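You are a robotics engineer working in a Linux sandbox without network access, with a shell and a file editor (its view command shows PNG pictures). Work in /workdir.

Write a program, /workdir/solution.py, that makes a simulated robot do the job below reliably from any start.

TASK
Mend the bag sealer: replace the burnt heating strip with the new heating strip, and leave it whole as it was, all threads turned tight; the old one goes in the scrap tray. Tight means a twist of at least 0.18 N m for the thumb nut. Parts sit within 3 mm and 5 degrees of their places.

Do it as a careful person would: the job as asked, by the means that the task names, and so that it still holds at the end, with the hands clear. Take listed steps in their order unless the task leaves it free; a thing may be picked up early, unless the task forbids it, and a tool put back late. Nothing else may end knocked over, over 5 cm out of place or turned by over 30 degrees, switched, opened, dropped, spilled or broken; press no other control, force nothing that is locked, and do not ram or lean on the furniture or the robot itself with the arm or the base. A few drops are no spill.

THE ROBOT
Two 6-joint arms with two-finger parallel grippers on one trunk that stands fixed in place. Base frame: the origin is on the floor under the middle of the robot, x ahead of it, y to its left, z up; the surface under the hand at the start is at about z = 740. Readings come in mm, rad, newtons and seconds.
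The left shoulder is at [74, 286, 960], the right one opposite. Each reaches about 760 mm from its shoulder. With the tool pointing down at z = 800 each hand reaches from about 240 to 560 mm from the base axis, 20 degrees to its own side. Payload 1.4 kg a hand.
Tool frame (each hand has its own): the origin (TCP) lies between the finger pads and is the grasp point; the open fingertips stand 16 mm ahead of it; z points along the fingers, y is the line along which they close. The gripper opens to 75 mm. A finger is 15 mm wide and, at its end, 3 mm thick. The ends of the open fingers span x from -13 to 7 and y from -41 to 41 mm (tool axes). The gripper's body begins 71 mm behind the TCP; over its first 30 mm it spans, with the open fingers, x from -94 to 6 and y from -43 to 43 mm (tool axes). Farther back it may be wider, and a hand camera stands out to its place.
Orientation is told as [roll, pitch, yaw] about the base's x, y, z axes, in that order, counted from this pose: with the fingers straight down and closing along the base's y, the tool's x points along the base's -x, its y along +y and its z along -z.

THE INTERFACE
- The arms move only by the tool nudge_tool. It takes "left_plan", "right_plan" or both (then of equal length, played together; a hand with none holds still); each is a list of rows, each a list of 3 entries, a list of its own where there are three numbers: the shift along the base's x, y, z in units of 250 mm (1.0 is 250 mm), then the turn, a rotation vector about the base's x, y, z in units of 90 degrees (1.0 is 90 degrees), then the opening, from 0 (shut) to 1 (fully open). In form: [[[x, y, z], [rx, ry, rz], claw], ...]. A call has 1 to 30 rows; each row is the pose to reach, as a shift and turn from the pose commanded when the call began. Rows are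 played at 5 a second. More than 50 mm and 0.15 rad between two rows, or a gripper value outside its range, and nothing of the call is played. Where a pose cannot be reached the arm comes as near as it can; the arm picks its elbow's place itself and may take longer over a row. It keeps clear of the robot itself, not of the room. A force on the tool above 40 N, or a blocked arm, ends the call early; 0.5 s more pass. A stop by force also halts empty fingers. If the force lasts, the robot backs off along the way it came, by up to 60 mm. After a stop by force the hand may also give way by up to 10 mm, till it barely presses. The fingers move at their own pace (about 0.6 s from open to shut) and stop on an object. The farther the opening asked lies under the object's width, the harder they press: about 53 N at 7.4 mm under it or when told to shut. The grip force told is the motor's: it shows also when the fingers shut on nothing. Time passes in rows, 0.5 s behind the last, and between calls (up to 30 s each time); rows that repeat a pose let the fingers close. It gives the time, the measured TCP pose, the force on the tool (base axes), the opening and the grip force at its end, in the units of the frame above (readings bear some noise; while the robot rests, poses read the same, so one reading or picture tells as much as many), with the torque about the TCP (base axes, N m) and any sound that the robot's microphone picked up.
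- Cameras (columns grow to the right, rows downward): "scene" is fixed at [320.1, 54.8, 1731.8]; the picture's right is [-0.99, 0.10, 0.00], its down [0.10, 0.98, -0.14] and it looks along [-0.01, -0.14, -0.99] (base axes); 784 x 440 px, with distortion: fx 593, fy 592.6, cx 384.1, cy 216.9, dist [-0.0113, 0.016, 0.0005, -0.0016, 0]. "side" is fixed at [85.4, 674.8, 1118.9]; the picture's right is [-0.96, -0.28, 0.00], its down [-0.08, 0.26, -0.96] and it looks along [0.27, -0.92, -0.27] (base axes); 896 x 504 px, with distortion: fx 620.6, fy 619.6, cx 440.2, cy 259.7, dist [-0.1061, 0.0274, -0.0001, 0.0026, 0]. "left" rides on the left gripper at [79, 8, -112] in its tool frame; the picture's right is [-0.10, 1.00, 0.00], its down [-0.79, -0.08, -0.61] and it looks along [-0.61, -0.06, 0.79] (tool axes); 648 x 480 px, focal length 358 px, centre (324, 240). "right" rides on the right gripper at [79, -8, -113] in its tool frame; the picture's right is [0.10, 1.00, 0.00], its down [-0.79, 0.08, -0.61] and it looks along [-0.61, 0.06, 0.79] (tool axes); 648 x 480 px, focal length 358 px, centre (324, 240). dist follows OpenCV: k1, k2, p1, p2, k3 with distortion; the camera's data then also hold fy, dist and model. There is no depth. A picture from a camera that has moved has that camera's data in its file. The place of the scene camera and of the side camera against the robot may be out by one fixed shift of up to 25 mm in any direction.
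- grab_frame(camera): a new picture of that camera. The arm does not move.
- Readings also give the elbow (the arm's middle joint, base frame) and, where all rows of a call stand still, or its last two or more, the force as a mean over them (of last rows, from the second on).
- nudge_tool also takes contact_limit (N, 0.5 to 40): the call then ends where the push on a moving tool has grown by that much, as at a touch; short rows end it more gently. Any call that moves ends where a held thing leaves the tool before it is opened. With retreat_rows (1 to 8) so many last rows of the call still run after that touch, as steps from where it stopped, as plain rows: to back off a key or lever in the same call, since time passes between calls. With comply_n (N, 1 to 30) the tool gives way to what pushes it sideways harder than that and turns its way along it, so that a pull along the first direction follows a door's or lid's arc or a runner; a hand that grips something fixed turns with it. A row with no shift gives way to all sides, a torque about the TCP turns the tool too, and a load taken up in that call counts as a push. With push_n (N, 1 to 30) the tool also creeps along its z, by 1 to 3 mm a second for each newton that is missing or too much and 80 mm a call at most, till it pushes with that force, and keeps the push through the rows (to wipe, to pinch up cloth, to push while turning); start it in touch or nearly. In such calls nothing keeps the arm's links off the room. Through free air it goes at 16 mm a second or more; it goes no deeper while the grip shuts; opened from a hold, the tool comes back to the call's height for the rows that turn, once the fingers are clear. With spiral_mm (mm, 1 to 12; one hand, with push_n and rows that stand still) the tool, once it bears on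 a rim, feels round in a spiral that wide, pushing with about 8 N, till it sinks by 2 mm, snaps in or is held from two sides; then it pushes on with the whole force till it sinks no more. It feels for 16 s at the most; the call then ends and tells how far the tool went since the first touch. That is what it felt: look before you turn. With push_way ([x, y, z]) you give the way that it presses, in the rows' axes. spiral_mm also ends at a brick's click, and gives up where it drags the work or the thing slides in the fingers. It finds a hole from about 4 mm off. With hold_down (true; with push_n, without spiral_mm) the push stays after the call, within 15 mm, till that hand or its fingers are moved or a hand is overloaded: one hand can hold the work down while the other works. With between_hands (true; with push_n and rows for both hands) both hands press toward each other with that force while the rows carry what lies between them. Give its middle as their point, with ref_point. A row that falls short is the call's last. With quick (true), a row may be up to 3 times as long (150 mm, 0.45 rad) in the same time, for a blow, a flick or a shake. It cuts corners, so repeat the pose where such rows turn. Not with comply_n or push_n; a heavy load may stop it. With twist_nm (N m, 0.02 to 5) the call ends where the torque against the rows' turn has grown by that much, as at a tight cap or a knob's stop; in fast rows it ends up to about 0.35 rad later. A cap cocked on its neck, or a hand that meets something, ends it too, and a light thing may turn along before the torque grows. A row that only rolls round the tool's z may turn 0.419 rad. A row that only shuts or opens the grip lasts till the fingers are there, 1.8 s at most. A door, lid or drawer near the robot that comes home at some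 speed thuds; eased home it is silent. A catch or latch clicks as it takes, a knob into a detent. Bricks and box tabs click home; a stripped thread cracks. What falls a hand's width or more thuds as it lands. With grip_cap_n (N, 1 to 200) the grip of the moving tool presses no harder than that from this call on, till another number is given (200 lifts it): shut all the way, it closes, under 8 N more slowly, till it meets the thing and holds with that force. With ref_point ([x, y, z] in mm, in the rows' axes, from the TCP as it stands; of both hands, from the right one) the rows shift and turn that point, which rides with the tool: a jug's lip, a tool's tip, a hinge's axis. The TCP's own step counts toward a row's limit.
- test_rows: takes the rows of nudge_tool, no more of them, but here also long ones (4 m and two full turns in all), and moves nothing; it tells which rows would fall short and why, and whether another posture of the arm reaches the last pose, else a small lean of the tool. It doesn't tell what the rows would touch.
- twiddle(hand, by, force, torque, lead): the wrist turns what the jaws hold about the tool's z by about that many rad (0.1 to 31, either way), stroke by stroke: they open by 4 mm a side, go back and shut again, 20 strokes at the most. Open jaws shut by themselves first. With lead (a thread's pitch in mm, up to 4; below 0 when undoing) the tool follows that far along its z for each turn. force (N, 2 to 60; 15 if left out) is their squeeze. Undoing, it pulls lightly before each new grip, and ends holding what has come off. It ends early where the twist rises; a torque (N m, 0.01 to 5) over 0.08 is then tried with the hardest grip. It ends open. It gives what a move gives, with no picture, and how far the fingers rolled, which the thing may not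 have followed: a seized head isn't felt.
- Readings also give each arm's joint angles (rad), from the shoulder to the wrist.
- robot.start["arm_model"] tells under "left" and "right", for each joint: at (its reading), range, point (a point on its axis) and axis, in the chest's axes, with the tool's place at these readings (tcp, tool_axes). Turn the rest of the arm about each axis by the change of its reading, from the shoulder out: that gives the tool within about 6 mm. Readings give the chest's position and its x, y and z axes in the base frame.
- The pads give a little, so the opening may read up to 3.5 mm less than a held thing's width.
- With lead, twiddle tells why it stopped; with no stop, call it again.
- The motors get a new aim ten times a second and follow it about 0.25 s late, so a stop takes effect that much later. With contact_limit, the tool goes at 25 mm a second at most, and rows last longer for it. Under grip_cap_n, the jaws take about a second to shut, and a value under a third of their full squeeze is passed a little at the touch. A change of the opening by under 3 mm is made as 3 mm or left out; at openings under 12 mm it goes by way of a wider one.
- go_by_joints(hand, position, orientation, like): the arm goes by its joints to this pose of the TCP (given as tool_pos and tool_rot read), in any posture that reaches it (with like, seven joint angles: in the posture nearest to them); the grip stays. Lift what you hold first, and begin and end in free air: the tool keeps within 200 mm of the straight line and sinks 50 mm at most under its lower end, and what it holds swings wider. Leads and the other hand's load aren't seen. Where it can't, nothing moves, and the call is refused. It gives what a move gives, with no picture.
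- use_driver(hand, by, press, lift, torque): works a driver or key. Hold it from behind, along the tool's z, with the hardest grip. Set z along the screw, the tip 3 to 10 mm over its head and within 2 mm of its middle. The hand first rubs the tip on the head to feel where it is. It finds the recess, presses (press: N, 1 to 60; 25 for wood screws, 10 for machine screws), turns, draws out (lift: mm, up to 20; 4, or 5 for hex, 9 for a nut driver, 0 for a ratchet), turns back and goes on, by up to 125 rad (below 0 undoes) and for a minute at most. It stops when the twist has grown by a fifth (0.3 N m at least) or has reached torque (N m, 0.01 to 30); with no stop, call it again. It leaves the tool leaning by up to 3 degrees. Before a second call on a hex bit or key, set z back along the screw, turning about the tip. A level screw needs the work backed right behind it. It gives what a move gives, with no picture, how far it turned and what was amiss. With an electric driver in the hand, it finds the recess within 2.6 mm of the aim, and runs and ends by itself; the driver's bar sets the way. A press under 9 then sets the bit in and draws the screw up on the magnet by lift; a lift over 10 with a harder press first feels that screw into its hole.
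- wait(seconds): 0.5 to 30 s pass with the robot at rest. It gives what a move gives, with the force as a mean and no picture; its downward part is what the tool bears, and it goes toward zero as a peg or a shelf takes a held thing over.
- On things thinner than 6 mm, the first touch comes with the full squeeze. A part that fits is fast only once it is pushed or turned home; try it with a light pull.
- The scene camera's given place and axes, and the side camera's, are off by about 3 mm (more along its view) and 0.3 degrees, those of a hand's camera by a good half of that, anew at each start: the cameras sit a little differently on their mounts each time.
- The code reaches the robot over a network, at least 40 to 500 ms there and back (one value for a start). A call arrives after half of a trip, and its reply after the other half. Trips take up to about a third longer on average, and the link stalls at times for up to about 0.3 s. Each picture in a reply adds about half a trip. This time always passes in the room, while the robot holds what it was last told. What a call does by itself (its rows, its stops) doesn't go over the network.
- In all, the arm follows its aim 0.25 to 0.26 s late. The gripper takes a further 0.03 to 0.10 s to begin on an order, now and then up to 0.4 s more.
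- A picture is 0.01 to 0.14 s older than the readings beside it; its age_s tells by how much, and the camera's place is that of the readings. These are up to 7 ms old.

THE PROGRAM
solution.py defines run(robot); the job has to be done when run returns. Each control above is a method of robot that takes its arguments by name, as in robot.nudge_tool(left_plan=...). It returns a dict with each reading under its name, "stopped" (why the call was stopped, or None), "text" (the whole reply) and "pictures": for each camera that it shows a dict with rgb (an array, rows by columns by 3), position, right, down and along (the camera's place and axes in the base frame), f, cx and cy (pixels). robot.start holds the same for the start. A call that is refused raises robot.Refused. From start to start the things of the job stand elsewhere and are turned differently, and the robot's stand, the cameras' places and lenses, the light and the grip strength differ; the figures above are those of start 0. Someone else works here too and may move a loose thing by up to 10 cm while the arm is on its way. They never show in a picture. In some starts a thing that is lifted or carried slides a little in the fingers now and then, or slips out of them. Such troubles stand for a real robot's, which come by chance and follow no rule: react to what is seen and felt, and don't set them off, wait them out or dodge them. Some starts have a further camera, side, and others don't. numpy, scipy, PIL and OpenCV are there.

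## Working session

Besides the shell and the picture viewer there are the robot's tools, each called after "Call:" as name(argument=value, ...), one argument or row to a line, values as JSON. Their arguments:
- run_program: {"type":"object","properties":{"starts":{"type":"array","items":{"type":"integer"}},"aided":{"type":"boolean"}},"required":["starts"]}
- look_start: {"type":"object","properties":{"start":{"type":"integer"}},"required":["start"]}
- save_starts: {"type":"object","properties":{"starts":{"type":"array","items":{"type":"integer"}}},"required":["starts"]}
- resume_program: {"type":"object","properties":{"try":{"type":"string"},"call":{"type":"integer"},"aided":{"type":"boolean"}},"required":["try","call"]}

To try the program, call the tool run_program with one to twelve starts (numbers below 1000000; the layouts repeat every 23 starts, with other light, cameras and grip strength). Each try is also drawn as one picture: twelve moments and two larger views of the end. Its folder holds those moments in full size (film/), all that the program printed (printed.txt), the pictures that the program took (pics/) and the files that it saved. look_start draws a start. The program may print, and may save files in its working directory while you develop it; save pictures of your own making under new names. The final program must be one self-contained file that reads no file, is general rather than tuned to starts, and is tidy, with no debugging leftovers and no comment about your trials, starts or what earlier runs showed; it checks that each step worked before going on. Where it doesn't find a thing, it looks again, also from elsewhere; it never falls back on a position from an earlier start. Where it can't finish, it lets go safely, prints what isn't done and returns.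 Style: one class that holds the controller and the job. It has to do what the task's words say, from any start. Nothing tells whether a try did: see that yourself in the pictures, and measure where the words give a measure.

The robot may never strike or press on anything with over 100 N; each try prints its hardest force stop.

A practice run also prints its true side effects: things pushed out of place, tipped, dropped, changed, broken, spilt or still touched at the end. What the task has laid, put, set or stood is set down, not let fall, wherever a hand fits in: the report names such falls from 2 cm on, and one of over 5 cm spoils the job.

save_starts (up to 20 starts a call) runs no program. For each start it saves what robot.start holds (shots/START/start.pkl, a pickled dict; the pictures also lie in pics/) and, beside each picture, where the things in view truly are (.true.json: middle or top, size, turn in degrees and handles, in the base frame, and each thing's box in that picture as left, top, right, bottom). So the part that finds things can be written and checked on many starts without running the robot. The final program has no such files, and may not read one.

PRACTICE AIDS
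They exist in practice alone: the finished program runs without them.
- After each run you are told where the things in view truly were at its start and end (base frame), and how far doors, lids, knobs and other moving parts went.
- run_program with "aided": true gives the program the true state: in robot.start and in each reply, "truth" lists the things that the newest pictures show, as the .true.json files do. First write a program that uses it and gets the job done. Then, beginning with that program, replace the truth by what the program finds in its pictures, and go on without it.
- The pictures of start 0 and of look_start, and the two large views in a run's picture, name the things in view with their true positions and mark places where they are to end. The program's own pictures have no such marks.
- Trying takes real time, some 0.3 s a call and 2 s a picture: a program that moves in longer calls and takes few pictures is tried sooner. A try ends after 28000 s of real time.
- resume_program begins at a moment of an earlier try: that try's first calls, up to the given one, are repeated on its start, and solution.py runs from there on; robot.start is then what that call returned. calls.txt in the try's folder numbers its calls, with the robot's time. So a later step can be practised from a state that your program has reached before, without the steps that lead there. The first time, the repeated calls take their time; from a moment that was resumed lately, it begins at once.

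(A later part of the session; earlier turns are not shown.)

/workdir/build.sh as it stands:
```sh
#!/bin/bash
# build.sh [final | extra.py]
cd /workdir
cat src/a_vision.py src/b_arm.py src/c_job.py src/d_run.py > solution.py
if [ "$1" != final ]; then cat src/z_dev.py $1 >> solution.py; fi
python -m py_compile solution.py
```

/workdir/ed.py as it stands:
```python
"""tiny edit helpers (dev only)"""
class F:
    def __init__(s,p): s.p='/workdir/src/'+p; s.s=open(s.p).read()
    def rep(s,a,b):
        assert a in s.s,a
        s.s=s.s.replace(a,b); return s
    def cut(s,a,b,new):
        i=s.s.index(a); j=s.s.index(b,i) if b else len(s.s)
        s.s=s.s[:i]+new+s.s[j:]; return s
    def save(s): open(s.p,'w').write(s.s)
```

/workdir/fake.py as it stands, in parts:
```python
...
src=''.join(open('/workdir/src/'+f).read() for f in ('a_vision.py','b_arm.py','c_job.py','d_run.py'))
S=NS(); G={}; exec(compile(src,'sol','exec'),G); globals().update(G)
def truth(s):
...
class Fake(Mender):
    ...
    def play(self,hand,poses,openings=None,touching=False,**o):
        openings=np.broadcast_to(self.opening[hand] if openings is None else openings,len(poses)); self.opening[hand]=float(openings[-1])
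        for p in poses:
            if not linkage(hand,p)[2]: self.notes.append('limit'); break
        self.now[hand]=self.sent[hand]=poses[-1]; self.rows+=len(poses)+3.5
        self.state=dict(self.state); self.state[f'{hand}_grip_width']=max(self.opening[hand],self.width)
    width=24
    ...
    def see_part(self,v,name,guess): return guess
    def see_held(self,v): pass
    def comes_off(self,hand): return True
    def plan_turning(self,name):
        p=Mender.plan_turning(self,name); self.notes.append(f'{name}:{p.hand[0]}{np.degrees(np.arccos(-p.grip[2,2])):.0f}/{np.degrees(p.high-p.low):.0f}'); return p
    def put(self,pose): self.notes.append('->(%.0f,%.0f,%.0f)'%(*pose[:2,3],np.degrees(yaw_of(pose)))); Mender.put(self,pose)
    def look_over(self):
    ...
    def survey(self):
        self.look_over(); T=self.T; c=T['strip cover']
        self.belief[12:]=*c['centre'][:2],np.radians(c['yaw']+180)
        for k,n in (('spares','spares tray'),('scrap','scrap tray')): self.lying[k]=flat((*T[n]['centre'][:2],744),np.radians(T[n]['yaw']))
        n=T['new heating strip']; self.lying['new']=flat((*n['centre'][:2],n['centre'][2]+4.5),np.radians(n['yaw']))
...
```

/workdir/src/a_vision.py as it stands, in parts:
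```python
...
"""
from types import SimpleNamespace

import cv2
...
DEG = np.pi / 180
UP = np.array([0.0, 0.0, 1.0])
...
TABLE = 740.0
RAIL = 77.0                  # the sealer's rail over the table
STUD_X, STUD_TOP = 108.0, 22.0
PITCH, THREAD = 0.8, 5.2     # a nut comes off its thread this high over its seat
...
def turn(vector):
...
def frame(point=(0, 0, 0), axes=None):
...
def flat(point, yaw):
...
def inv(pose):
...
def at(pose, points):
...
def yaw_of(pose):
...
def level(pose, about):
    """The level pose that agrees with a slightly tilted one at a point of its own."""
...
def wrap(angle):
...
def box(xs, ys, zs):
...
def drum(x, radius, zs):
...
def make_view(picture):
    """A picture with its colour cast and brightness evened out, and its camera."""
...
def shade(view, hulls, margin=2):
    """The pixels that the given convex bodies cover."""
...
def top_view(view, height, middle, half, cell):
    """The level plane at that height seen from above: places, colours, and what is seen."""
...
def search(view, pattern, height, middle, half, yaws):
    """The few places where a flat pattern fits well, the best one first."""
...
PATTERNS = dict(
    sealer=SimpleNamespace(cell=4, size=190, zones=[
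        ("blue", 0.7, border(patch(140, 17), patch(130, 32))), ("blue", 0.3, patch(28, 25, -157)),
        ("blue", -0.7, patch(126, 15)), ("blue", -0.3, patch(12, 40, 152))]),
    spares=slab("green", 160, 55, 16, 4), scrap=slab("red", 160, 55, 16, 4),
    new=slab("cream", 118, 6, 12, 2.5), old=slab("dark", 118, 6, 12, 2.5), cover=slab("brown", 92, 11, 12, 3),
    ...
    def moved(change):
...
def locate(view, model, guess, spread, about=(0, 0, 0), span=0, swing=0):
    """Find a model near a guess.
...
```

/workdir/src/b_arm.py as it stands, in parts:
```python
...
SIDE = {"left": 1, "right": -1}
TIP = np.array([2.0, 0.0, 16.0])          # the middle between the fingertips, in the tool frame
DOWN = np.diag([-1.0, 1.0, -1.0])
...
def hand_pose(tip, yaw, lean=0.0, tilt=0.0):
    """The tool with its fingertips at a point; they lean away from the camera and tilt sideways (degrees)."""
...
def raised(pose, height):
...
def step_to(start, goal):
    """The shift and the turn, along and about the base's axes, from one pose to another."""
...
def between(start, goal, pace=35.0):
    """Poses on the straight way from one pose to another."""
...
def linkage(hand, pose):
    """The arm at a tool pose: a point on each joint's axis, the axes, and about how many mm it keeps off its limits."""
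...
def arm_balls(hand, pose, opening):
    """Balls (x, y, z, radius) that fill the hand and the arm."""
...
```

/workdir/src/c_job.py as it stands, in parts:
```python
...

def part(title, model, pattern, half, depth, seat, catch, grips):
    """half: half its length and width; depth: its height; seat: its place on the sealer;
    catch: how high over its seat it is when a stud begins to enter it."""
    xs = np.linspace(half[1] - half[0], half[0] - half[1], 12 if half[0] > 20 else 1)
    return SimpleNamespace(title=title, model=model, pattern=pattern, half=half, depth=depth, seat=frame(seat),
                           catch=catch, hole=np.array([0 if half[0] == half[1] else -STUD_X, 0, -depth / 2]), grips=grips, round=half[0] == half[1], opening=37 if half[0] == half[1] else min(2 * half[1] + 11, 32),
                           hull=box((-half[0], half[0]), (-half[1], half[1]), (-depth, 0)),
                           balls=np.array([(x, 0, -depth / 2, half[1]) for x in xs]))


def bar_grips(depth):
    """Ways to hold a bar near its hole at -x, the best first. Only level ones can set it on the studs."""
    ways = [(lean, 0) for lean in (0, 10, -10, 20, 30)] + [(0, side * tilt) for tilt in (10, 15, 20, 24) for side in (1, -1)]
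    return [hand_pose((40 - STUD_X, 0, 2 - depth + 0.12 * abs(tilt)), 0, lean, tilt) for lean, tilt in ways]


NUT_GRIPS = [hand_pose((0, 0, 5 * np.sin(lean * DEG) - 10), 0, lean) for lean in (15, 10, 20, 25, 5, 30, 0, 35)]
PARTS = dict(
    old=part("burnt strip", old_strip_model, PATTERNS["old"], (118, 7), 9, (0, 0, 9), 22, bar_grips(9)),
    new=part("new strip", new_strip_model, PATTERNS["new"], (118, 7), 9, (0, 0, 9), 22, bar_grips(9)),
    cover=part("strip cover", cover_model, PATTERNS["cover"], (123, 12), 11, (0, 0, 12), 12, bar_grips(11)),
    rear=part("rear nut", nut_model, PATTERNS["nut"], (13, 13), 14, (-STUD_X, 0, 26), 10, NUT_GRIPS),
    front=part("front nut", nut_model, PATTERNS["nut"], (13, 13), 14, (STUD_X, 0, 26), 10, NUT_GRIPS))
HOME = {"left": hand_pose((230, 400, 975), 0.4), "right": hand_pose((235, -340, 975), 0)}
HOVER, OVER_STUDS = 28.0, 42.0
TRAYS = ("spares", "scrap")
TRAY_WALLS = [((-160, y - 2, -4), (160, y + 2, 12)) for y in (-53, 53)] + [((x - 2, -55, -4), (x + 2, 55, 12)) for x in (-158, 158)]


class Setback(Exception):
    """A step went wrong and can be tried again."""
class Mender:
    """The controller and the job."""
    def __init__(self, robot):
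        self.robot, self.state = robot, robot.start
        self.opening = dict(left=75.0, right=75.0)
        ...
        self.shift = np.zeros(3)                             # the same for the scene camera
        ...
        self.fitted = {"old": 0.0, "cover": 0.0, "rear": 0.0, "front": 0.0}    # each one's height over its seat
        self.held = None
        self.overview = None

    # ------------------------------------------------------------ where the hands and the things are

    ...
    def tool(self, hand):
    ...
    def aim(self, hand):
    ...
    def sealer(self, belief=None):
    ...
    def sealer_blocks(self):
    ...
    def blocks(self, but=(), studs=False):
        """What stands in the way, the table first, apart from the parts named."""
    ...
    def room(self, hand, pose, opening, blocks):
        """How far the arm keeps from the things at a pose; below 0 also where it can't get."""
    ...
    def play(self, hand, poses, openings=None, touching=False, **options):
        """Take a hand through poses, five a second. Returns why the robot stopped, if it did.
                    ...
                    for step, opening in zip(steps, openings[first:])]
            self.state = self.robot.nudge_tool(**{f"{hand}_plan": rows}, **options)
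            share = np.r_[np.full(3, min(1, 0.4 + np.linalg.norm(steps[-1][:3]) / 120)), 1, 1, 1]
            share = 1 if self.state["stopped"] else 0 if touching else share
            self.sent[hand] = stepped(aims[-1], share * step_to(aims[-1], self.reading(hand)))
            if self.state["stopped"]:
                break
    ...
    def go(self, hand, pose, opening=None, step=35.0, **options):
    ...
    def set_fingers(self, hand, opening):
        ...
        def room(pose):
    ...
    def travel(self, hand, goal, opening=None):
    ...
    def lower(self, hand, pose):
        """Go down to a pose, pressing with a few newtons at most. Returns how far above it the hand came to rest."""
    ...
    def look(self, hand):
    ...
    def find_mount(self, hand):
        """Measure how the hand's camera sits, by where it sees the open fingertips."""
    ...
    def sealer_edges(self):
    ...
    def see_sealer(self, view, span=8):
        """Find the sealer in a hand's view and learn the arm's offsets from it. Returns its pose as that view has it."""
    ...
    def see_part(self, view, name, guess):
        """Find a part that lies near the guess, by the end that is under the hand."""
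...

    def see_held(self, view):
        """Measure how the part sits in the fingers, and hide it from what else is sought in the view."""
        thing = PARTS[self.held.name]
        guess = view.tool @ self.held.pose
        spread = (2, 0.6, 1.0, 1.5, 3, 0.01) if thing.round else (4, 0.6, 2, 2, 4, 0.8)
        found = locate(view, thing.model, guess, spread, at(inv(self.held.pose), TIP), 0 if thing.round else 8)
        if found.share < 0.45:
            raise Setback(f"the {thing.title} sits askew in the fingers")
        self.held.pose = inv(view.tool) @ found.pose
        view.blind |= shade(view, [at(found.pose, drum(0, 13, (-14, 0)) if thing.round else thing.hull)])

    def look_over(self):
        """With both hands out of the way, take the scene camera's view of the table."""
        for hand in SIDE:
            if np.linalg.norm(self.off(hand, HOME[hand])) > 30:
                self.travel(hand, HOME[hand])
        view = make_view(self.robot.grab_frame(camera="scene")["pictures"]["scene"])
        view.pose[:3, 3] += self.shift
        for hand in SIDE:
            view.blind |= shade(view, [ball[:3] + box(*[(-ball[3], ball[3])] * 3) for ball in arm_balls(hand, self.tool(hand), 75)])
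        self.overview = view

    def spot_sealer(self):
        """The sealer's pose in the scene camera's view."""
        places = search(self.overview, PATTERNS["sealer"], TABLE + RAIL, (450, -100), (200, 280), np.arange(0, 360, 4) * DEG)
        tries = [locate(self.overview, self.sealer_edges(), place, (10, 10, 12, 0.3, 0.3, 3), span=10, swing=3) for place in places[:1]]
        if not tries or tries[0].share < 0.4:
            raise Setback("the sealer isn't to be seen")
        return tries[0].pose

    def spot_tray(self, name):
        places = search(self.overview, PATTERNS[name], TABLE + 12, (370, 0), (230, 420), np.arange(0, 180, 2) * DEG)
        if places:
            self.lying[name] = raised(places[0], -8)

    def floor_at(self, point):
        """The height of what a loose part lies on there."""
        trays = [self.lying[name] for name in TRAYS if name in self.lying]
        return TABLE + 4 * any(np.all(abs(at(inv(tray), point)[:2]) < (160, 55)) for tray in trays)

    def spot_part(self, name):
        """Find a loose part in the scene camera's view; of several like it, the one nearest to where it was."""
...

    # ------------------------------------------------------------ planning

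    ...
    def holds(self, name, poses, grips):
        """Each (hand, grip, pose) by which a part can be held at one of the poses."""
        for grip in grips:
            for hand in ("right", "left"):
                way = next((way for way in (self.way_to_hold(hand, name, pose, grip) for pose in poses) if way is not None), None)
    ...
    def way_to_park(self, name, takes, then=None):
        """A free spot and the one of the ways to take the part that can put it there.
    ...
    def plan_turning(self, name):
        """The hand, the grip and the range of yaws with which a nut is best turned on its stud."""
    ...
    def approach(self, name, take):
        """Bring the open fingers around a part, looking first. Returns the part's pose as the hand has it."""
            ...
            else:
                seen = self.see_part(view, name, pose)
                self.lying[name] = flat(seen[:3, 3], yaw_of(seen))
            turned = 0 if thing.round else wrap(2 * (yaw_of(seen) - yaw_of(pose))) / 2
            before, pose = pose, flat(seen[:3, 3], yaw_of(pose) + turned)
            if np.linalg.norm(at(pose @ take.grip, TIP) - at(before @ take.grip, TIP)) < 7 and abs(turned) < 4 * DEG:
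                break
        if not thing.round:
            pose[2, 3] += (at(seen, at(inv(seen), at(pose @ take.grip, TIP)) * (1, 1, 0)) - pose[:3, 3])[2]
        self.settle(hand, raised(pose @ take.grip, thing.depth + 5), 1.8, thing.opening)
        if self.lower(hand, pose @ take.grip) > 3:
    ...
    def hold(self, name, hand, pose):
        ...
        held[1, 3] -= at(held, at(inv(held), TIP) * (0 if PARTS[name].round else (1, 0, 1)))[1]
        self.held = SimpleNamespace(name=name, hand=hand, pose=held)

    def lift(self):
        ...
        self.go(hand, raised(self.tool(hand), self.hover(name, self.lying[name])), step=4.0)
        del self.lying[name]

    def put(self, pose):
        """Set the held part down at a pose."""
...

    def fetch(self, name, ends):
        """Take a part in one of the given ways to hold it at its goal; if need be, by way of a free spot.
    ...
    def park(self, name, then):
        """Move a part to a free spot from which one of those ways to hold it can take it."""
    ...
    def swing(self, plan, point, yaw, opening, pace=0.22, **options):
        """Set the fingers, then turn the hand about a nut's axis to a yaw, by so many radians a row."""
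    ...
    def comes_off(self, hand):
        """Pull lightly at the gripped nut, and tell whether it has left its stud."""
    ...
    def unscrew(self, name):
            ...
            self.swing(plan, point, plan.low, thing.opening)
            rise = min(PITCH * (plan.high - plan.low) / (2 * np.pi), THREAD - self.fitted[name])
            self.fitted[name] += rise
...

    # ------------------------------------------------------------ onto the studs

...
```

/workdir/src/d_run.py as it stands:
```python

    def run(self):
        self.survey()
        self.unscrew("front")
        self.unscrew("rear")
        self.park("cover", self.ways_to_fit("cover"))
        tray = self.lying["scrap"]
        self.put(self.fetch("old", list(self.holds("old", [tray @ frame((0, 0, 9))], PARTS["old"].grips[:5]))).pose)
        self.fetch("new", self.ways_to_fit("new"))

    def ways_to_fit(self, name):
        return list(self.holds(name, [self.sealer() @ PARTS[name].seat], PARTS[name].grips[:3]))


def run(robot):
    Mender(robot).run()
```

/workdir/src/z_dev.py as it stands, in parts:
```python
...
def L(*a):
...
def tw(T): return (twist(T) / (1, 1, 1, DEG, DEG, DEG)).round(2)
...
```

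```bash
cd /workdir
cp -r src src_bak1
cat > e_1.py <<'E'
from ed import F
f=F('c_job.py')
f.cut('def part(title','def bar_grips','''def part(title, kind, model, half, depth, seat, catch, grips):
    """What is known of a part.

    half: half its length and width; depth: its height; seat: its place on the sealer;
    catch: how high over its seat it is when a stud begins to enter it.
    """
    is_nut = kind == "nut"
    xs = np.linspace(half[1] - half[0], half[0] - half[1], 1 if is_nut else 12)
    return SimpleNamespace(
        title=title, model=model, pattern=PATTERNS[kind], round=is_nut, half=half, depth=depth, seat=frame(seat),
        catch=catch, grips=grips, opening=37 if is_nut else min(2 * half[1] + 11, 32),
        hole=np.array([0 if is_nut else -STUD_X, 0, -depth / 2]), balls=np.array([(x, 0, -depth / 2, half[1]) for x in xs]),
        hull=box((-half[0], half[0]), (-half[1], half[1]), (-depth, 0)))


''')
f.cut('PARTS = dict(','HOME =','''PARTS = dict(
    old=part("burnt strip", "old", old_strip_model, (118, 7), 9, (0, 0, 9), 22, bar_grips(9)),
    new=part("new strip", "new", new_strip_model, (118, 7), 9, (0, 0, 9), 22, bar_grips(9)),
    cover=part("strip cover", "cover", cover_model, (123, 12), 11, (0, 0, 12), 13.5, bar_grips(11)),
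    rear=part("rear nut", "nut", nut_model, (13, 13), 14, (-STUD_X, 0, 26), 10, NUT_GRIPS),
    front=part("front nut", "nut", nut_model, (13, 13), 14, (STUD_X, 0, 26), 10, NUT_GRIPS))
NUTS = ("front", "rear")
''')
f.rep('''        self.held = None
        self.overview = None
''','''        self.tight = set()                                   # the nuts that have been put back and tightened
        self.held = None
        self.overview = None
        self.tries = 0                                       # how often the present step has gone wrong
''')
f.rep('''            self.state = self.robot.nudge_tool(**{f"{hand}_plan": rows}, **options)
''','''            try:
                self.state = self.robot.nudge_tool(**{f"{hand}_plan": rows}, **options)
            except self.robot.Refused as refusal:
                raise Setback(f"the {hand} arm refused a move: {refusal}") from refusal
''')
# ---- seeing
f.cut('    def see_held(self, view):','    def spot_sealer','''    def see_held(self, view):
        """Measure how the part sits in the fingers, and hide it from what else is sought in the view.

        It is taken to sit about as it was grasped, unless a pose further from that fits clearly better.
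        Tells whether it was found.
        """
        held, thing = self.held, PARTS[self.held.name]
        guess, about = view.tool @ held.grasped, at(inv(held.grasped), TIP)
        priors = ([(1.5, 0.6, 1, 1, 1.5, 0.01), (6, 0.8, 5, 2, 15, 0.01)] if thing.round else
                  [(3, 0.5, 1.5, 1.5, 1.2, 0.3), (15, 0.6, 4, 2, 10, 0.6)])
        found, slid = (locate(view, thing.model, guess, spread, about, 2 * spread[0]) for spread in priors)
        if slid.share > max(found.share + 0.1, 0.55):
            found, held.grasped = slid, inv(view.tool) @ slid.pose
        if found.share > 0.45:
            held.pose = inv(view.tool) @ found.pose
        view.blind |= shade(view, [at(view.tool @ held.pose, drum(0, 13, (-14, 0)) if thing.round else thing.hull)])
        return found.share > 0.45

    def look_at(self, end, height=45, swing=0, inward=0):
        """A view of the sealer's front or rear end, by the hand on that side."""
        hand, nut = "left" if end == "front" else "right", at(self.sealer(), PARTS[end].seat[:3, 3])
        yaw = np.arctan2(nut[1] - 300 * SIDE[hand], nut[0] - 60)
        for back in range(inward, 200, 10):
            way = hand_pose(nut + height * UP - back * turn([0, 0, yaw])[:, 0], yaw - swing * DEG * SIDE[hand], 15)
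            if self.room(hand, way, 75, self.blocks()) > 15:
                self.travel(hand, way, 75)
                return self.look(hand)
        raise Setback(f"the sealer's {end} end is out of reach")

    def go_home(self):
        for hand in SIDE:
            if np.linalg.norm(self.off(hand, HOME[hand])) > 30:
                self.travel(hand, HOME[hand])

    def look_down(self):
        """The scene camera's view, with the arms and what they hold marked as hidden."""
        view = make_view(self.robot.grab_frame(camera="scene")["pictures"]["scene"])
        view.pose[:3, 3] += self.shift
        for hand in SIDE:
            view.blind |= shade(view, [ball[:3] + box(*[(-ball[3], ball[3])] * 3) for ball in arm_balls(hand, self.tool(hand), 75)])
        if self.held:
            view.blind |= shade(view, [at(self.tool(self.held.hand) @ self.held.pose, PARTS[self.held.name].hull)])
        return view

    def other_views(self, moving):
        """Further views of the table: the scene camera's again, then the hands', from home and from above it."""
        yield self.look_down()
        for hand in SIDE:
            yield self.look(hand)
        for hand in SIDE if moving and not self.held else ():
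            for x, y in ((290, 250), (290, 80), (430, 250), (430, 80), (400, -80)):
                station = hand_pose((x, y * SIDE[hand], 930), np.arctan2((y - 300) * SIDE[hand], x - 60), 20)
                if self.room(hand, station, 75, self.blocks()) > 25:
                    self.travel(hand, station, 75)
                    yield self.look(hand)

''')
f.cut('    def spot_sealer','    def floor_at','''    def spot_sealer(self, view):
        """The sealer's pose in a view of the table, or None."""
        for place in search(view, PATTERNS["sealer"], TABLE + RAIL, (450, -100), (200, 280), np.arange(0, 360, 4) * DEG):
            found = locate(view, self.sealer_edges(), place, (10, 10, 12, 0.3, 0.3, 3), span=10, swing=3)
            if found.share > 0.4:
                return found.pose
        return None

    def spot_tray(self, view, name):
        """A tray's pose in a view of the table, or None."""
        places = search(view, PATTERNS[name], TABLE + 12, (370, 0), (230, 420), np.arange(0, 180, 2) * DEG)
        return raised(places[0], -8) if places else None

    def tray_moved(self, name):
        """Whether a tray's colour shows beside the place where it was."""
        tray = self.lying[name]
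        places, maps, seen = top_view(self.look_down(), TABLE + 10, tray[:2, 3], 300, 5)
        beyond = (abs(at(inv(tray), places)[..., :2]) - (160, 55)).max(-1)
        return (maps[PATTERNS[name].zones[0][0]] * seen)[(beyond > 12) & (beyond < 110)].sum() * 5 ** 2 > 1000

''')
f.cut('    def spot_part','    # ------------------------------------------------------------ planning','''    def spot_part(self, view, name, last):
        """A loose part's pose in a view of the table, or None; of several like it, the one where it was last."""
        thing, view = PARTS[name], SimpleNamespace(**vars(view))
        view.blind = view.blind | shade(view, [at(pose, box(*zip(low, high))) for pose, low, high in self.sealer_blocks()]
                                        + [at(self.lying[other], PARTS[other].hull) for other in self.lying if other in PARTS], 0)
        places = search(view, thing.pattern, TABLE + 2 + thing.depth, (380, -30), (230, 430),
                        [0] if thing.round else np.arange(0, 180, 2) * DEG)
        tries = [locate(view, thing.model, raised(place, self.floor_at(place[:3, 3]) - TABLE - 2),
                        (5, 5, 0.5, 0.1, 0.1, 2), span=6, swing=0 if thing.round else 2) for place in places]
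        best = max(tries, default=None, key=lambda found: found.share + (
            0.3 if last is not None and np.linalg.norm(found.pose[:3, 3] - last[:3, 3]) < 20 else 0))
        return level(best.pose, (0, 0, 0)) if best and best.share > 0.35 else None

    def seek(self, title, spot, moving=True):
        """A thing's pose, from the first view in which that function spots it."""
        for view in chain([self.overview], self.other_views(moving)):
            pose = spot(view)
            if pose is not None:
                return pose
        raise Setback(f"the {title} isn't to be seen")

    def look_over(self):
        """With both hands out of the way, take a view of the table. Returns the sealer's pose in it."""
        self.go_home()
        self.overview = self.look_down()
        return self.seek("sealer", self.spot_sealer, False)

    def find_things(self):
        """Find the trays and the parts on the table anew, and the sealer if it has moved."""
        seen = self.look_over()
        change = np.r_[seen[:2, 3], wrap(yaw_of(seen) - self.belief[14])] - np.r_[self.belief[12:14], 0]
        if np.hypot(*change[:2]) > 8 or abs(change[2]) > 2.5 * DEG:
            self.belief[12:] += change
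            self.doubt[12:, 12:] += np.diag([5, 5, DEG]) ** 2
        for name in TRAYS:
            self.lying[name] = self.seek(f"{name} tray", lambda view: self.spot_tray(view, name))
        for name, thing in PARTS.items():
            on_sealer = name in self.fitted or name in self.lying and self.lying[name][2, 3] > TABLE + RAIL
            if not on_sealer and not (self.held and self.held.name == name):
                last = self.lying.pop(name, None)
                self.lying[name] = self.seek(thing.title, lambda view: self.spot_part(view, name, last))

    def survey(self):
        """Find the things, and learn how the cameras and the arms are off."""
        for hand in SIDE:
            self.play(hand, between(self.tool(hand), HOME[hand]) + [HOME[hand]], 75)
            self.find_mount(hand)
        seen = self.look_over()
        self.belief[12:] = *seen[:2, 3], yaw_of(seen)
        for end in NUTS:
            self.see_sealer(self.look_at(end, 70, 0, 30), 32)
            self.see_sealer(self.look_at(end, 45, 35), 32)
        self.shift += self.sealer()[:3, 3] - self.look_over()[:3, 3]
        self.find_things()
        self.surveyed = True

''')
f.rep('''        self.overview = None
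''','''        self.overview = None
        self.surveyed = False
''')
f.rep('''        for grip in grips:
            for hand in ("right", "left"):''','''        first = self.tries // 2 % len(grips)
        for grip in grips[first:] + grips[:first]:
            for hand in ("right", "left"):''')
f.rep('''                seen = self.see_part(view, name, pose)
                self.lying[name] = flat(seen[:3, 3], yaw_of(seen))
''','''                del self.lying[name]
                seen = self.see_part(view, name, pose)
''')
f.rep('''            before, pose = pose, flat(seen[:3, 3], yaw_of(pose) + turned)
''','''            before, pose = pose, frame(seen[:3, 3], turn([0, 0, turned]) @ pose[:3, :3])
            if name not in self.fitted:
                self.lying[name] = pose
''')
f.rep('''            pose[2, 3] += (at(seen, at(inv(seen), at(pose @ take.grip, TIP)) * (1, 1, 0)) - pose[:3, 3])[2]
''','''            tip = at(pose @ take.grip, TIP)
            pose = raised(pose, at(inv(pose), tip)[2] - at(inv(seen), tip)[2])
''')
f.rep('self.held = SimpleNamespace(name=name, hand=hand, pose=held)','self.held = SimpleNamespace(name=name, hand=hand, pose=held, grasped=held)')
f.cut('    def put(self, pose):','    def fetch(','''    def put(self, pose, tray=None):
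        """Set the held part down at a pose; in a tray, only if that is still there."""
        hand, name = self.held.hand, self.held.name
        self.travel(hand, raised(pose @ inv(self.held.pose), HOVER))
        if tray and self.tray_moved(tray):
            raise Setback(f"the {tray} tray has moved")
        self.see_held(self.look(hand))
        goal = pose @ inv(self.held.pose)
        self.go(hand, raised(goal, 14), step=12.0)
        if self.lower(hand, raised(goal, -1)) > 7 + 2 * self.tries:
            raise Setback(f"something is under the {PARTS[name].title}")
        self.lying[name] = pose
        self.let_go(hand, PARTS[name].opening)

    def let_go(self, hand, opening):
        """Ease the hand, open it and raise it."""
        self.held = None
        self.play(hand, [self.tool(hand)] * 2, None, True)
        self.set_fingers(hand, opening)
        self.go(hand, raised(self.tool(hand), HOVER), step=10.0)

''')
f.cut('    # ------------------------------------------------------------ onto the studs',None,'''    def start_nut(self, name, plan):
        """Set the held nut on its stud and turn it till the thread holds it. Returns the middle of its seat."""
        hand, goal = plan.hand, plan.pose
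        self.travel(hand, raised(goal, HOVER) @ inv(self.held.pose))
        for _ in range(4):
            goal = self.onto_stud(self.sight(goal), 0)
            turning = SimpleNamespace(**{**vars(plan), "grip": inv(flat(at(self.tool(hand) @ self.held.pose, (0, 0, 0)), yaw_of(goal))) @ self.tool(hand)})
            for yaw in (plan.high, plan.low):
                self.swing(turning, goal[:3, 3] + UP, yaw, 0)
            if not self.comes_off(hand):
                self.held, self.fitted[name] = None, THREAD - lead(plan.high - plan.low)
                return goal[:3, 3]
        raise Setback(f"the thread doesn't take the {PARTS[name].title}")

    def moment(self, hand):
        return self.state[f"{hand}_moment"][2]

    def takes_twist(self, plan, point, twist):
        """Turn the nut on in small steps, and tell whether the reading of its twist comes up to that much."""
        self.swing(plan, point, plan.high, PARTS["front"].opening)
        for yaw in np.arange(plan.high, plan.low, -4 * DEG)[1:16]:
            self.swing(plan, point, yaw, 17)
            L('   step', self.moment(plan.hand), step_to(self.tool(plan.hand), self.aim(plan.hand))[5] / DEG, self.state[f"{plan.hand}_finger_force"])
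            if self.moment(plan.hand) > twist:
                return True
        return False

    def screw_on(self, name):
        """Put a nut back and turn it tight."""
        plan, thing = self.plan_turning(name), PARTS[name]
        if name in self.fitted:
            seat = self.approach(name, plan)[:3, 3] - self.fitted[name] * UP
        else:
            self.fetch(name, [plan])
            seat = self.start_nut(name, plan)
        idle, twist = [], TIGHT
        for _ in range(80):
            self.swing(plan, seat + self.fitted[name] * UP, plan.high, thing.opening)
            self.fitted[name] = max(0.0, self.fitted[name] - lead(plan.high - plan.low))
            point = seat + self.fitted[name] * UP
            stopped = self.swing(plan, point, plan.low, 17, twist_nm=0.2)
            L('   stroke', self.fitted[name], stopped, self.moment(plan.hand), step_to(self.tool(plan.hand), self.aim(plan.hand))[5] / DEG, self.state[f"{plan.hand}_finger_force"])
            friction = max(0.0, np.median(idle)) if len(idle) > 2 else 0.05
            if not stopped and self.moment(plan.hand) < friction + 0.2:
                idle.append(self.moment(plan.hand))
            elif self.takes_twist(plan, point, friction + twist):
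                self.let_go(plan.hand, thing.opening)
                self.tight.add(name)
                return
            elif not self.fitted[name]:
                twist = max(0.24, twist - 0.04)
        raise Setback(f"the {thing.title} doesn't get tight")

    # ------------------------------------------------------------ onto the studs

    def sight(self, goal):
        """Look at the held part and the sealer together. Returns the goal on the sealer as the hand has it."""
        thing, view = PARTS[self.held.name], self.look(self.held.hand)
        if not self.see_held(view):
            raise Setback(f"the {thing.title} sits askew in the fingers")
        seat = self.see_sealer(view) @ thing.seat
        yaw = yaw_of(goal) + (0 if thing.round else wrap(2 * (yaw_of(seat) - yaw_of(goal))) / 2)
        return level(seat @ flat((0, 0, 0), yaw - yaw_of(seat)), thing.hole)

    def held_off(self, goal):
        """From the held part to a goal: the shift of its near hole, and the turn."""
        pose, hole = self.tool(self.held.hand) @ self.held.pose, PARTS[self.held.name].hole
        return at(goal, hole) - at(pose, hole), wrap(yaw_of(goal) - yaw_of(pose))

    def over(self, goal, height, tilt=0.0, yaw=0.0):
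        """The held part's pose with its near hole that high over a goal, and its far end lifted and turned."""
        return raised(goal, height) @ hinged(PARTS[self.held.name].hole, tilt, yaw)

    def carry(self, poses, **options):
        """Take the held part through poses."""
        hand, poses = self.held.hand, [pose @ inv(self.held.pose) for pose in poses]
        return self.play(hand, between(self.aim(hand), poses[0], 5.0) + poses[1:] + poses[-1:], **options)

    def onto_stud(self, goal, tilt):
        """Bring the held part's near hole down over its stud. Returns the goal, seen anew."""
        thing = PARTS[self.held.name]
        for attempt in range(5):
            for _ in range(4):
                self.carry([self.over(goal, thing.catch + 4, tilt)])
                goal = self.sight(goal)
                L('   above', *self.held_off(goal))
                if np.linalg.norm(self.held_off(goal)[0][:2]) < 1.0:
                    break
            for radius, first in ((0.8, 0), (2.5 + 0.5 * attempt, 8)):
                self.carry([frame(radius * (k < 16) * np.array([np.cos(k), np.sin(k), 0]))
                            @ self.over(goal, thing.catch - min(k - 3, SINK), tilt) for k in range(first, 17)], touching=True)
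                goal = self.sight(goal)
                off = self.held_off(goal)[0]
                L('   down', radius, off)
                if -off[2] < thing.catch - (1.5 if thing.round else 4) and np.linalg.norm(off[:2]) < 2.2:
                    return goal
        raise Setback(f"the {thing.title} doesn't go onto its stud")

    def check_seat(self, name, view, pose):
        """See that a bar lies flat at that pose on both studs; if it doesn't, note where it is."""
        thing = PARTS[name]
        seat = self.see_sealer(view) @ thing.seat
        seat = seat @ flat((0, 0, 0), np.pi * (seat[:3, 0] @ pose[:3, 0] < 0))
        found = max((locate(view, thing.model, seat @ hinged(thing.hole, tilt, 0), (1, 1, 1, 0.5, 2, 3), thing.hole, 2, 4)
                     for tilt in (0, thing.catch / 2 / STUD_X)), key=lambda found: found.share)
        off = at(inv(seat) @ found.pose, (STUD_X, 0, 0)) - (STUD_X, 0, 0)
        L('   seated', found.share, off)
        if found.share < 0.55 or abs(off[1]) > 2.5 or off[2] > 0.4 * thing.catch:
            self.lying[name] = found.pose
            raise Setback(f"the {thing.title} isn't down on both studs")

    def install(self, name):
        """Put a bar onto the studs: the near hole first, then, once it is in line, the far one."""
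        thing, tilt = PARTS[name], 5 * DEG
        end = self.fetch(name, self.ways_to_fit(name))
        self.travel(end.hand, raised(end.pose, OVER_STUDS) @ inv(self.held.pose))
        goal, height, trim = self.onto_stud(self.sight(end.pose), tilt), thing.catch - SINK, 0.0
        for _ in range(6):
            astray = self.held_off(goal)[1]
            L('   astray', astray / DEG, trim / DEG)
            if abs(astray) < 0.2 * DEG:
                break
            trim += 0.8 * astray
            self.carry([self.over(goal, height, tilt, trim)], touching=True)
            goal = self.sight(goal)
        self.carry([self.over(goal, height, each, trim) for each in np.linspace(tilt, -1.5 * DEG, 9)]
                   + [self.over(goal, height, -1.5 * DEG, 1.5 * DEG * np.sin(k * np.pi / 6)) for k in range(1, 13)], touching=True)
        goal = self.sight(goal)
        L('   both', tw(inv(goal) @ self.tool(end.hand) @ self.held.pose))
        self.carry([self.over(goal, each, -0.5 * DEG) for each in np.linspace(height, -3, 5)], touching=True)
        self.lying[name] = goal
        self.let_go(end.hand, thing.opening)
        self.check_seat(name, self.look_at("front" if goal[:3, 0] @ self.sealer()[:3, 0] > 0 else "rear"), goal)
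        del self.lying[name]
        self.fitted[name] = 0.0

    def ways_to_fit(self, name):
        return list(self.holds(name, [self.sealer() @ PARTS[name].seat], PARTS[name].grips[:3]))
''')
f.rep('rise = min(PITCH * (plan.high - plan.low) / (2 * np.pi), THREAD - self.fitted[name])','rise = min(lead(plan.high - plan.low), THREAD - self.fitted[name])')
f.rep('''NUT_GRIPS = [''','''def hinged(hole, tilt, yaw):
    """The turn of a part about its hole that lifts its far end and swings it sideways."""
    return frame(hole, turn([0, 0, yaw]) @ turn([0, -tilt, 0])) @ frame(-hole)


def lead(angle):
    return PITCH * angle / (2 * np.pi)


NUT_GRIPS = [''')
f.rep('''HOVER, OVER_STUDS = 28.0, 42.0
''','''HOVER, OVER_STUDS = 28.0, 42.0
SINK = 10.0                  # how far a hole is sent down over the top of its stud
TIGHT = 0.33                 # N m; well over the twist asked, since friction blurs the reading
''')
f.save()
F('a_vision.py').rep('from types import SimpleNamespace\n','from itertools import chain\nfrom types import SimpleNamespace\n').save()
open('src/d_run.py','w').write('''
    # ------------------------------------------------------------ the whole job

    def scrap(self):
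        """Lay the burnt strip in the scrap tray."""
        spots = [self.lying["scrap"] @ frame((x, y, 9)) for x in (0, 20, -20) for y in (0, 20, -20)]
        self.put(self.fetch("old", list(self.holds("old", spots, PARTS["old"].grips[:5]))).pose, "scrap")

    def is_scrapped(self):
        return "old" in self.lying and np.all(abs(at(inv(self.lying["scrap"]) @ self.lying["old"], PARTS["old"].hull)[:, :2]) < (162, 57))

    def steps_left(self):
        """What is still to do, in order, as (description, action)."""
        steps = [] if self.surveyed else [("find the things", self.survey)]
        if "old" in self.fitted:
            steps += [(f"take the {name} nut off", partial(self.unscrew, name)) for name in NUTS if name in self.fitted]
            if "cover" in self.fitted:
                steps.append(("take the cover off", lambda: self.park("cover", self.ways_to_fit("cover"))))
        if not self.is_scrapped():
            steps.append(("lay the burnt strip in the scrap tray", self.scrap))
        steps += [(f"fit the {PARTS[name].title}", partial(self.install, name))
                  for name in ("new", "cover") if name not in self.fitted or "old" in self.fitted]
        return steps + [(f"screw the {name} nut on", partial(self.screw_on, name)) for name in NUTS if name not in self.tight]

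    def clear_hands(self):
        """Raise the hands out of the work; one that holds no loose part opens first."""
        for hand in SIDE:
            if at(self.tool(hand), TIP)[2] > TABLE + RAIL + 60:
                continue
            if self.held and self.held.hand == hand:
                self.go(hand, raised(self.tool(hand), HOVER), step=4.0)
            else:
                self.set_fingers(hand, max(self.opening[hand], self.state[f"{hand}_grip_width"] + 10))
                self.go(hand, raised(self.tool(hand), HOVER), step=10.0)

    def set_aside(self):
        """Put the held part down on a free spot."""
        held = self.held
        take = SimpleNamespace(hand=held.hand, grip=inv(held.pose), pose=self.tool(held.hand) @ held.pose)
        self.put(self.way_to_park(held.name, [take])[1])

    def regroup(self):
        """After a setback, free the hands and find the things anew."""
        self.clear_hands()
        if self.surveyed:
            self.find_things()
        if self.held:
            self.set_aside()

    def run(self):
        """Work through the steps; after a setback regroup, and go on from the state that is found."""
        trouble = None
        for _ in range(50):
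            try:
                if trouble:
                    self.regroup()
                if self.steps_left():
                    self.steps_left()[0][1]()
                trouble, self.tries = None, 0
                if not self.steps_left():
                    self.find_things()
                    if not self.steps_left():
                        print("The sealer is mended.")
                        return
            except Setback as setback:
                trouble, self.tries = setback, self.tries + 1
                print(f"Setback: {setback}.")
                if self.tries > 7:
                    break
        self.give_up()

    def give_up(self):
        for action in (self.clear_hands, lambda: self.held and self.set_aside(), self.go_home):
            with suppress(Setback):
                action()
        print("Not done: " + "; ".join(description for description, _ in self.steps_left()) + ".")


def run(robot):
    Mender(robot).run()
''')
F('a_vision.py').rep('from itertools import chain\n','from contextlib import suppress\nfrom functools import partial\nfrom itertools import chain\n').save()
E
python e_1.py && ./build.sh && grep -n "def see_part" -A12 src/c_job.py | head -20
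```

```text
280:    def see_part(self, view, name, guess):
281-        """Find a part that lies near the guess, by the end that is under the hand."""
282-        thing = PARTS[name]
283-        about = (0, 0, 0) if thing.round else (-90, 0, 0)
284-        for span in (8, 30):
285-            found = locate(view, thing.model, guess, (15, 15, 2.5, 0.6, 0.6, 0.01 if thing.round else 5),
286-                           about, span, 0 if thing.round else span // 4)
287-            if found.share > 0.6:
288-                return found.pose
289-        raise Setback(f"the {thing.title} isn't where it was")
290-
291-    def see_held(self, view):
292-        """Measure how the part sits in the fingers, and hide it from what else is sought in the view.
```

```bash
cd /workdir && cat > e_2.py <<'E'
from ed import F
f=F('c_job.py')
f.rep('''            turning = SimpleNamespace(**{**vars(plan), "grip": inv(flat(at(self.tool(hand) @ self.held.pose, (0, 0, 0)), yaw_of(goal))) @ self.tool(hand)})
''','''            turning = SimpleNamespace(**{**vars(plan), "grip": inv(self.held.pose)})
''')
f.rep('''            on_sealer = name in self.fitted or name in self.lying and self.lying[name][2, 3] > TABLE + RAIL
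            if not on_sealer and not (self.held and self.held.name == name):
''','''            if name not in self.fitted and not (name in self.lying and self.lying[name][2, 3] > TABLE + RAIL):
''')
f.rep('for hand in SIDE if moving and not self.held else ():','for hand in SIDE if moving else ():')
f.save()
F('d_run.py').rep('''        if self.surveyed:
            self.find_things()
        if self.held:
            self.set_aside()
''','''        if self.held:
            self.look_over()
            self.set_aside()
        if self.surveyed:
            self.find_things()
''').save()
s=open('fake.py').read()
s=s.replace("    def see_held(self,v): pass\n    def comes_off(self,hand): return True\n","""    def see_held(self,v): return True
    def comes_off(self,hand): return 'old' in self.fitted
    def moment(self,hand): return 1.0*any(self.fitted.get(n)==0 and n not in self.tight for n in NUTS)
    def check_seat(self,*a): pass
    def tray_moved(self,n): return False
    def find_things(self): self.go_home()
""")
s=s.replace("def put(self,pose): self.notes.append('->(%.0f,%.0f,%.0f)'%(*pose[:2,3],np.degrees(yaw_of(pose)))); Mender.put(self,pose)","def put(self,pose,tray=None): self.notes.append('->(%.0f,%.0f)'%(*pose[:2,3],)); Mender.put(self,pose)")
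s=s.replace("S=NS(); G={};","S=NS(); G={'L':lambda *a:0,'tw':lambda *a:0};").replace("if not linkage(hand,p)[2]: self.notes.append('limit'); break","if linkage(hand,p)[2]<-8: self.notes.append('LIMIT%.0f'%linkage(hand,p)[2]); break")
s=s.replace("self.look_over(); T=self.T;","self.surveyed=True; self.look_over(); T=self.T;")
s=s.replace("self.state=dict(self.state);","self.state=dict(self.state); self.state[hand+'_finger_force']=0;")
open('fake.py','w').write(s)
E
python e_2.py && ./build.sh && nproc && (for i in "0 1 2 3 4 5" "6 7 8 9 10 11" "12 13 14 15 16 17" "18 19 20 21 22"; do python fake.py $i > /tmp/f_${i%% *}.txt 2>&1 & done; wait; cat /tmp/f_0.txt /tmp/f_6.txt /tmp/f_12.txt /tmp/f_18.txt | grep -v "is mended" | cut -c1-330)
```

```text
2
0 ok front:l25/135 ->(405,35) rear:r10/100 ->(375,-160) cover:r0 ->(300,-10) old:r0 ->(326,146) new:r0 cover:r0 front:l25/135 front:l25 rear:r10/100 rear:r10 t698 cpu5
Setback: no free way for the left hand.
Setback: no free way for the left hand.
Setback: no free way for the left hand.
Setback: no free way for the left hand.
Setback: no free way for the left hand.
Setback: no free way for the left hand.
Setback: no free way for the left hand.
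Setback: no free way for the left hand.
Not done: screw the front nut on; screw the rear nut on.
1 ok front:l15/138 ->(495,140) rear:r15/105 ->(300,-295) cover:r0 ->(375,50) old:l20 ->(383,282) new:r0 cover:r0 front:l15/138 front:l15/138 front:l15/138 front:l15/138 front:l15/138 front:l15/138 front:l15/138 front:l15/138 t398 cpu13
2 ok front:l15/138 ->(450,140) rear:r10/100 ->(345,-160) cover:r0 ->(345,5) old:l10 ->(366,228) new:r0 cover:r0 front:l15/138 front:l15 rear:r10/100 rear:r10 t692 cpu5
3 ok front:l20/135 ->(510,80) rear:r10/100 ->(345,-280) cover:r0 ->(390,-10) old:l30 ->(397,194) new:r0 cover:r0 front:l20/135 front:l20 rear:r10/100 rear:r10 t708 cpu5
4 ok front:l15/138 ->(375,110) rear:r15/105 ->(345,-85) cover:r0 ->(315,-250) old:l0 ->(344,268) new:r0 cover:r0 front:l15/138 front:l15 rear:r15/105 rear:r15 t701 cpu6
5 ok front:l15/138 ->(450,170) rear:r10/100 ->(345,-130) cover:r0 ->(360,65) old:l0 ->(391,277) new:r0 cover:r0 front:l15/138 front:l15 rear:r10/100 rear:r10 t691 cpu5
Setback: no free way for the right hand.
Setback: no free way for the right hand.
Setback: no free way for the right hand.
Setback: no free way for the right hand.
Setback: no free way for the right hand.
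Setback: no free way for the right hand.
Setback: no free way for the right hand.
Setback: no free way for the right hand.
Not done: fit the strip cover; screw the front nut on; screw the rear nut on.
6 ok front:l25/135 ->(405,20) rear:r15/105 ->(375,-85) cover:r10 ->(225,-340) old:r10 ->(418,123) new:r0 t362 cpu10
7 ok front:r15/138 ->(480,20) rear:r15/105 ->(510,-295) cover:r0 ->(375,-115) old:r0 ->(364,136) new:r0 cover:r0 front:r15/138 front:r15 rear:r15/105 rear:r15 t688 cpu5
Setback: no free way for the left hand.
Setback: no free way for the left hand.
Setback: no free way for the left hand.
Setback: no free way for the left hand.
Setback: no free way for the left hand.
Setback: no free way for the left hand.
Setback: no free way for the left hand.
Setback: no free way for the left hand.
Not done: screw the front nut on; screw the rear nut on.
8 ok front:l15/138 ->(405,140) rear:r15/130 ->(405,-190) cover:r0 ->(360,-190) old:l10 ->(383,276) new:r0 cover:r0 front:l15/138 front:l15/138 front:l15/138 front:l15/138 front:l15/138 front:l15/138 front:l15/138 front:l15/138 t386 cpu15
Setback: no place to put the new strip down.
Setback: no place to put the new strip down.
Setback: no place to put the new strip down.
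Setback: no place to put the new strip down.
Setback: no place to put the new strip down.
Setback: no place to put the new strip down.
Setback: no place to put the new strip down.
Setback: no place to put the new strip down.
Not done: fit the new strip; fit the strip cover; screw the front nut on; screw the rear nut on.
9 ok front:l15/138 ->(375,35) rear:r10/100 ->(525,-220) cover:r0 ->(270,-160) old:r0 ->(326,144) t312 cpu11
Setback: no free way for the right hand.
Setback: no free way for the right hand.
10 ok front:r15/138 ->(465,35) rear:r15/130 ->(390,-325) cover:r0 ->(210,-70) old:r0 ->(405,-85) old:r30 ->(396,159) new:r0 cover:r10 front:r15/138 front:r15 rear:r15/130 rear:r15 t696 cpu6
Setback: no free way for the left hand.
Setback: no free way for the left hand.
Setback: no free way for the left hand.
Setback: no free way for the left hand.
Setback: no free way for the left hand.
Setback: no free way for the left hand.
Setback: no free way for the left hand.
Setback: no free way for the left hand.
Not done: screw the front nut on; screw the rear nut on.
11 ok front:l15/138 ->(345,80) rear:r15/138 ->(375,-205) cover:r0 ->(315,-40) old:l10 ->(357,181) new:r0 cover:r0 front:l15/138 front:l15/138 front:l15/138 front:l15/138 front:l15/138 front:l15/138 front:l15/138 front:l15/138 t381 cpu11
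12 ok front:l15/138 ->(360,35) rear:r0/135 ->(495,-205) cover:r10 ->(495,-355) old:r0 ->(319,157) new:r0 cover:r10 front:l15/138 front:l15 rear:r0/135 rear:r0 t691 cpu7
Setback: no free way for the left hand.
Setback: no free way for the left hand.
Setback: no free way for the left hand.
Setback: no free way for the left hand.
Setback: no free way for the left hand.
Setback: no free way for the left hand.
Setback: no free way for the left hand.
Setback: no free way for the left hand.
Not done: screw the front nut on; screw the rear nut on.
13 ok front:l15/138 ->(420,95) rear:r15/130 ->(390,-205) cover:r0 ->(360,-25) old:l20 ->(385,193) new:r0 cover:r0 front:l15/138 front:l15/138 front:l15/138 front:l15/138 front:l15/138 front:l15/138 front:l15/138 front:l15/138 t387 cpu15
14 ok front:l35/90 ->(465,35) rear:r0/135 ->(345,-280) cover:r0 ->(420,-10) old:r0 ->(225,-190) old:l0 ->(406,271) new:r0 cover:r0 front:l35/90 front:l35 rear:r0/135 rear:r0 t747 cpu5
15 ok front:r15/138 ->(435,50) rear:r10/100 ->(510,-250) cover:r0 ->(525,-100) old:r0 ->(348,146) new:r0 cover:r0 front:r15/138 front:r15 rear:r10/100 rear:r10 t684 cpu5
16 ok front:l15/138 ->(480,50) rear:r15/138 ->(375,-220) cover:r0 ->(360,-385) old:r0 ->(338,145) new:r0 cover:r0 front:l15/138 front:l15 rear:r15/138 rear:r15 t675 cpu8
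17 ok front:l15/138 ->(525,125) rear:r10/95 ->(360,-205) cover:r0 ->(300,20) old:l0 ->(461,255) new:r0 cover:r0 front:l15/138 front:l15 rear:r10/95 rear:r10 t706 cpu4
18 ok front:r15/138 ->(435,-10) rear:r15/138 ->(375,-340) cover:r0 ->(345,-160) old:r0 ->(336,150) new:r0 cover:r0 front:r15/138 front:r15 rear:r15/138 rear:r15 t666 cpu6
19 ok front:r15/138 ->(495,-10) rear:r15/125 ->(345,-310) cover:r0 ->(375,-130) old:r0 ->(361,126) new:r10 cover:r0 front:r15/138 front:r15 rear:r15/125 rear:r15 t664 cpu4
20 ok front:r30/120 ->(510,20) rear:r15/130 ->(435,-295) cover:r0 ->(270,-85) old:r0 ->(375,35) old:l0 ->(433,180) new:r0 cover:r0 front:r30/120 front:r30 rear:r15/130 rear:r15 t718 cpu5
21 ok front:l15/138 ->(375,35) rear:r15/125 ->(405,-205) cover:r0 ->(330,-70) old:r0 ->(347,126) new:r0 cover:r0 front:l15/138 front:l15 rear:r15/125 rear:r15 t668 cpu5
22 ok front:l15/138 ->(480,155) rear:r10/95 ->(375,-145) cover:r0 ->(375,35) old:r0 ->(330,-190) old:l10 ->(358,279) new:r0 cover:r0 front:l15/138 front:l15 rear:r10/95 rear:r10 t723 cpu5
```

```bash
cd /workdir && cat > t10.py <<'E'
import sys; from fake import *
def pp(T): return '%s %s' % (T[:3, 3].round(0), (Rotation.from_matrix(T[:3, :3]@DOWN).as_euler('xyz') / DEG).round(0))
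class D(Fake):
    def route(self,hand,start,goal,opening,held):
        r=Fake.route(self,hand,start,goal,opening,held)
        if r is None and sys._getframe(1).f_code.co_name=='travel':
            b=self.blocks([held.name] if held else [],True)
            print(' FAIL',hand,[sys._getframe(k).f_code.co_name for k in (2,3,4)],pp(start),pp(goal),opening,held and held.name,'room',self.room(hand,start,opening,b),self.room(hand,goal,opening,b), 'ease',linkage(hand,goal)[2])
            raise SystemExit
        return r
for s in map(int,sys.argv[1:]):
    try: print(s); D(s).run()
    except SystemExit: pass
E
python t10.py 1 6 8 10 11 13
```

```text
1
 FAIL left ['approach', 'fetch', 'screw_on'] [491.  62. 904.] [  0. -15. -29.] [493. 141. 789.] [  0. -15. -20.] 75.0 None room 58.283244349657586 -1.3360422572274686 ease 75.38510964496459
6
 FAIL right ['approach', 'fetch', 'install'] [ 237. -340.  991.] [0. 0. 0.] [ 208. -279.  785.] [  0.  10. -74.] 40 None room 54.20796348201472 -2.3574232506206556 ease 45.97666639423341
8
 FAIL left ['approach', 'fetch', 'screw_on'] [432.  71. 904.] [  0. -15. -32.] [403. 140. 789.] [ -0. -15.   0.] 75.0 None room 58.10103447482896 -3.3167203566685215 ease 155.0332292538758
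10
 FAIL right ['approach', 'fetch', 'install'] [ 237. -340.  991.] [0. 0. 0.] [ 213. -136.  786.] [ 0.  0. 93.] 40 None room 169.55243616971583 -0.48963781290325414 ease 110.28516429321202
11
 FAIL left ['approach', 'fetch', 'screw_on'] [398.  17. 904.] [  0. -15. -40.] [343.  80. 789.] [ -0. -15.  12.] 75.0 None room 58.16612587413381 -1.1313594109488871 ease 168.97178598301264
13
 FAIL left ['approach', 'fetch', 'screw_on'] [451.  27. 904.] [  0. -15. -35.] [418.  95. 789.] [  0. -15.  -5.] 75.0 None room 58.10286106343105 -3.7106056404353343 ease 121.74934888972894
```

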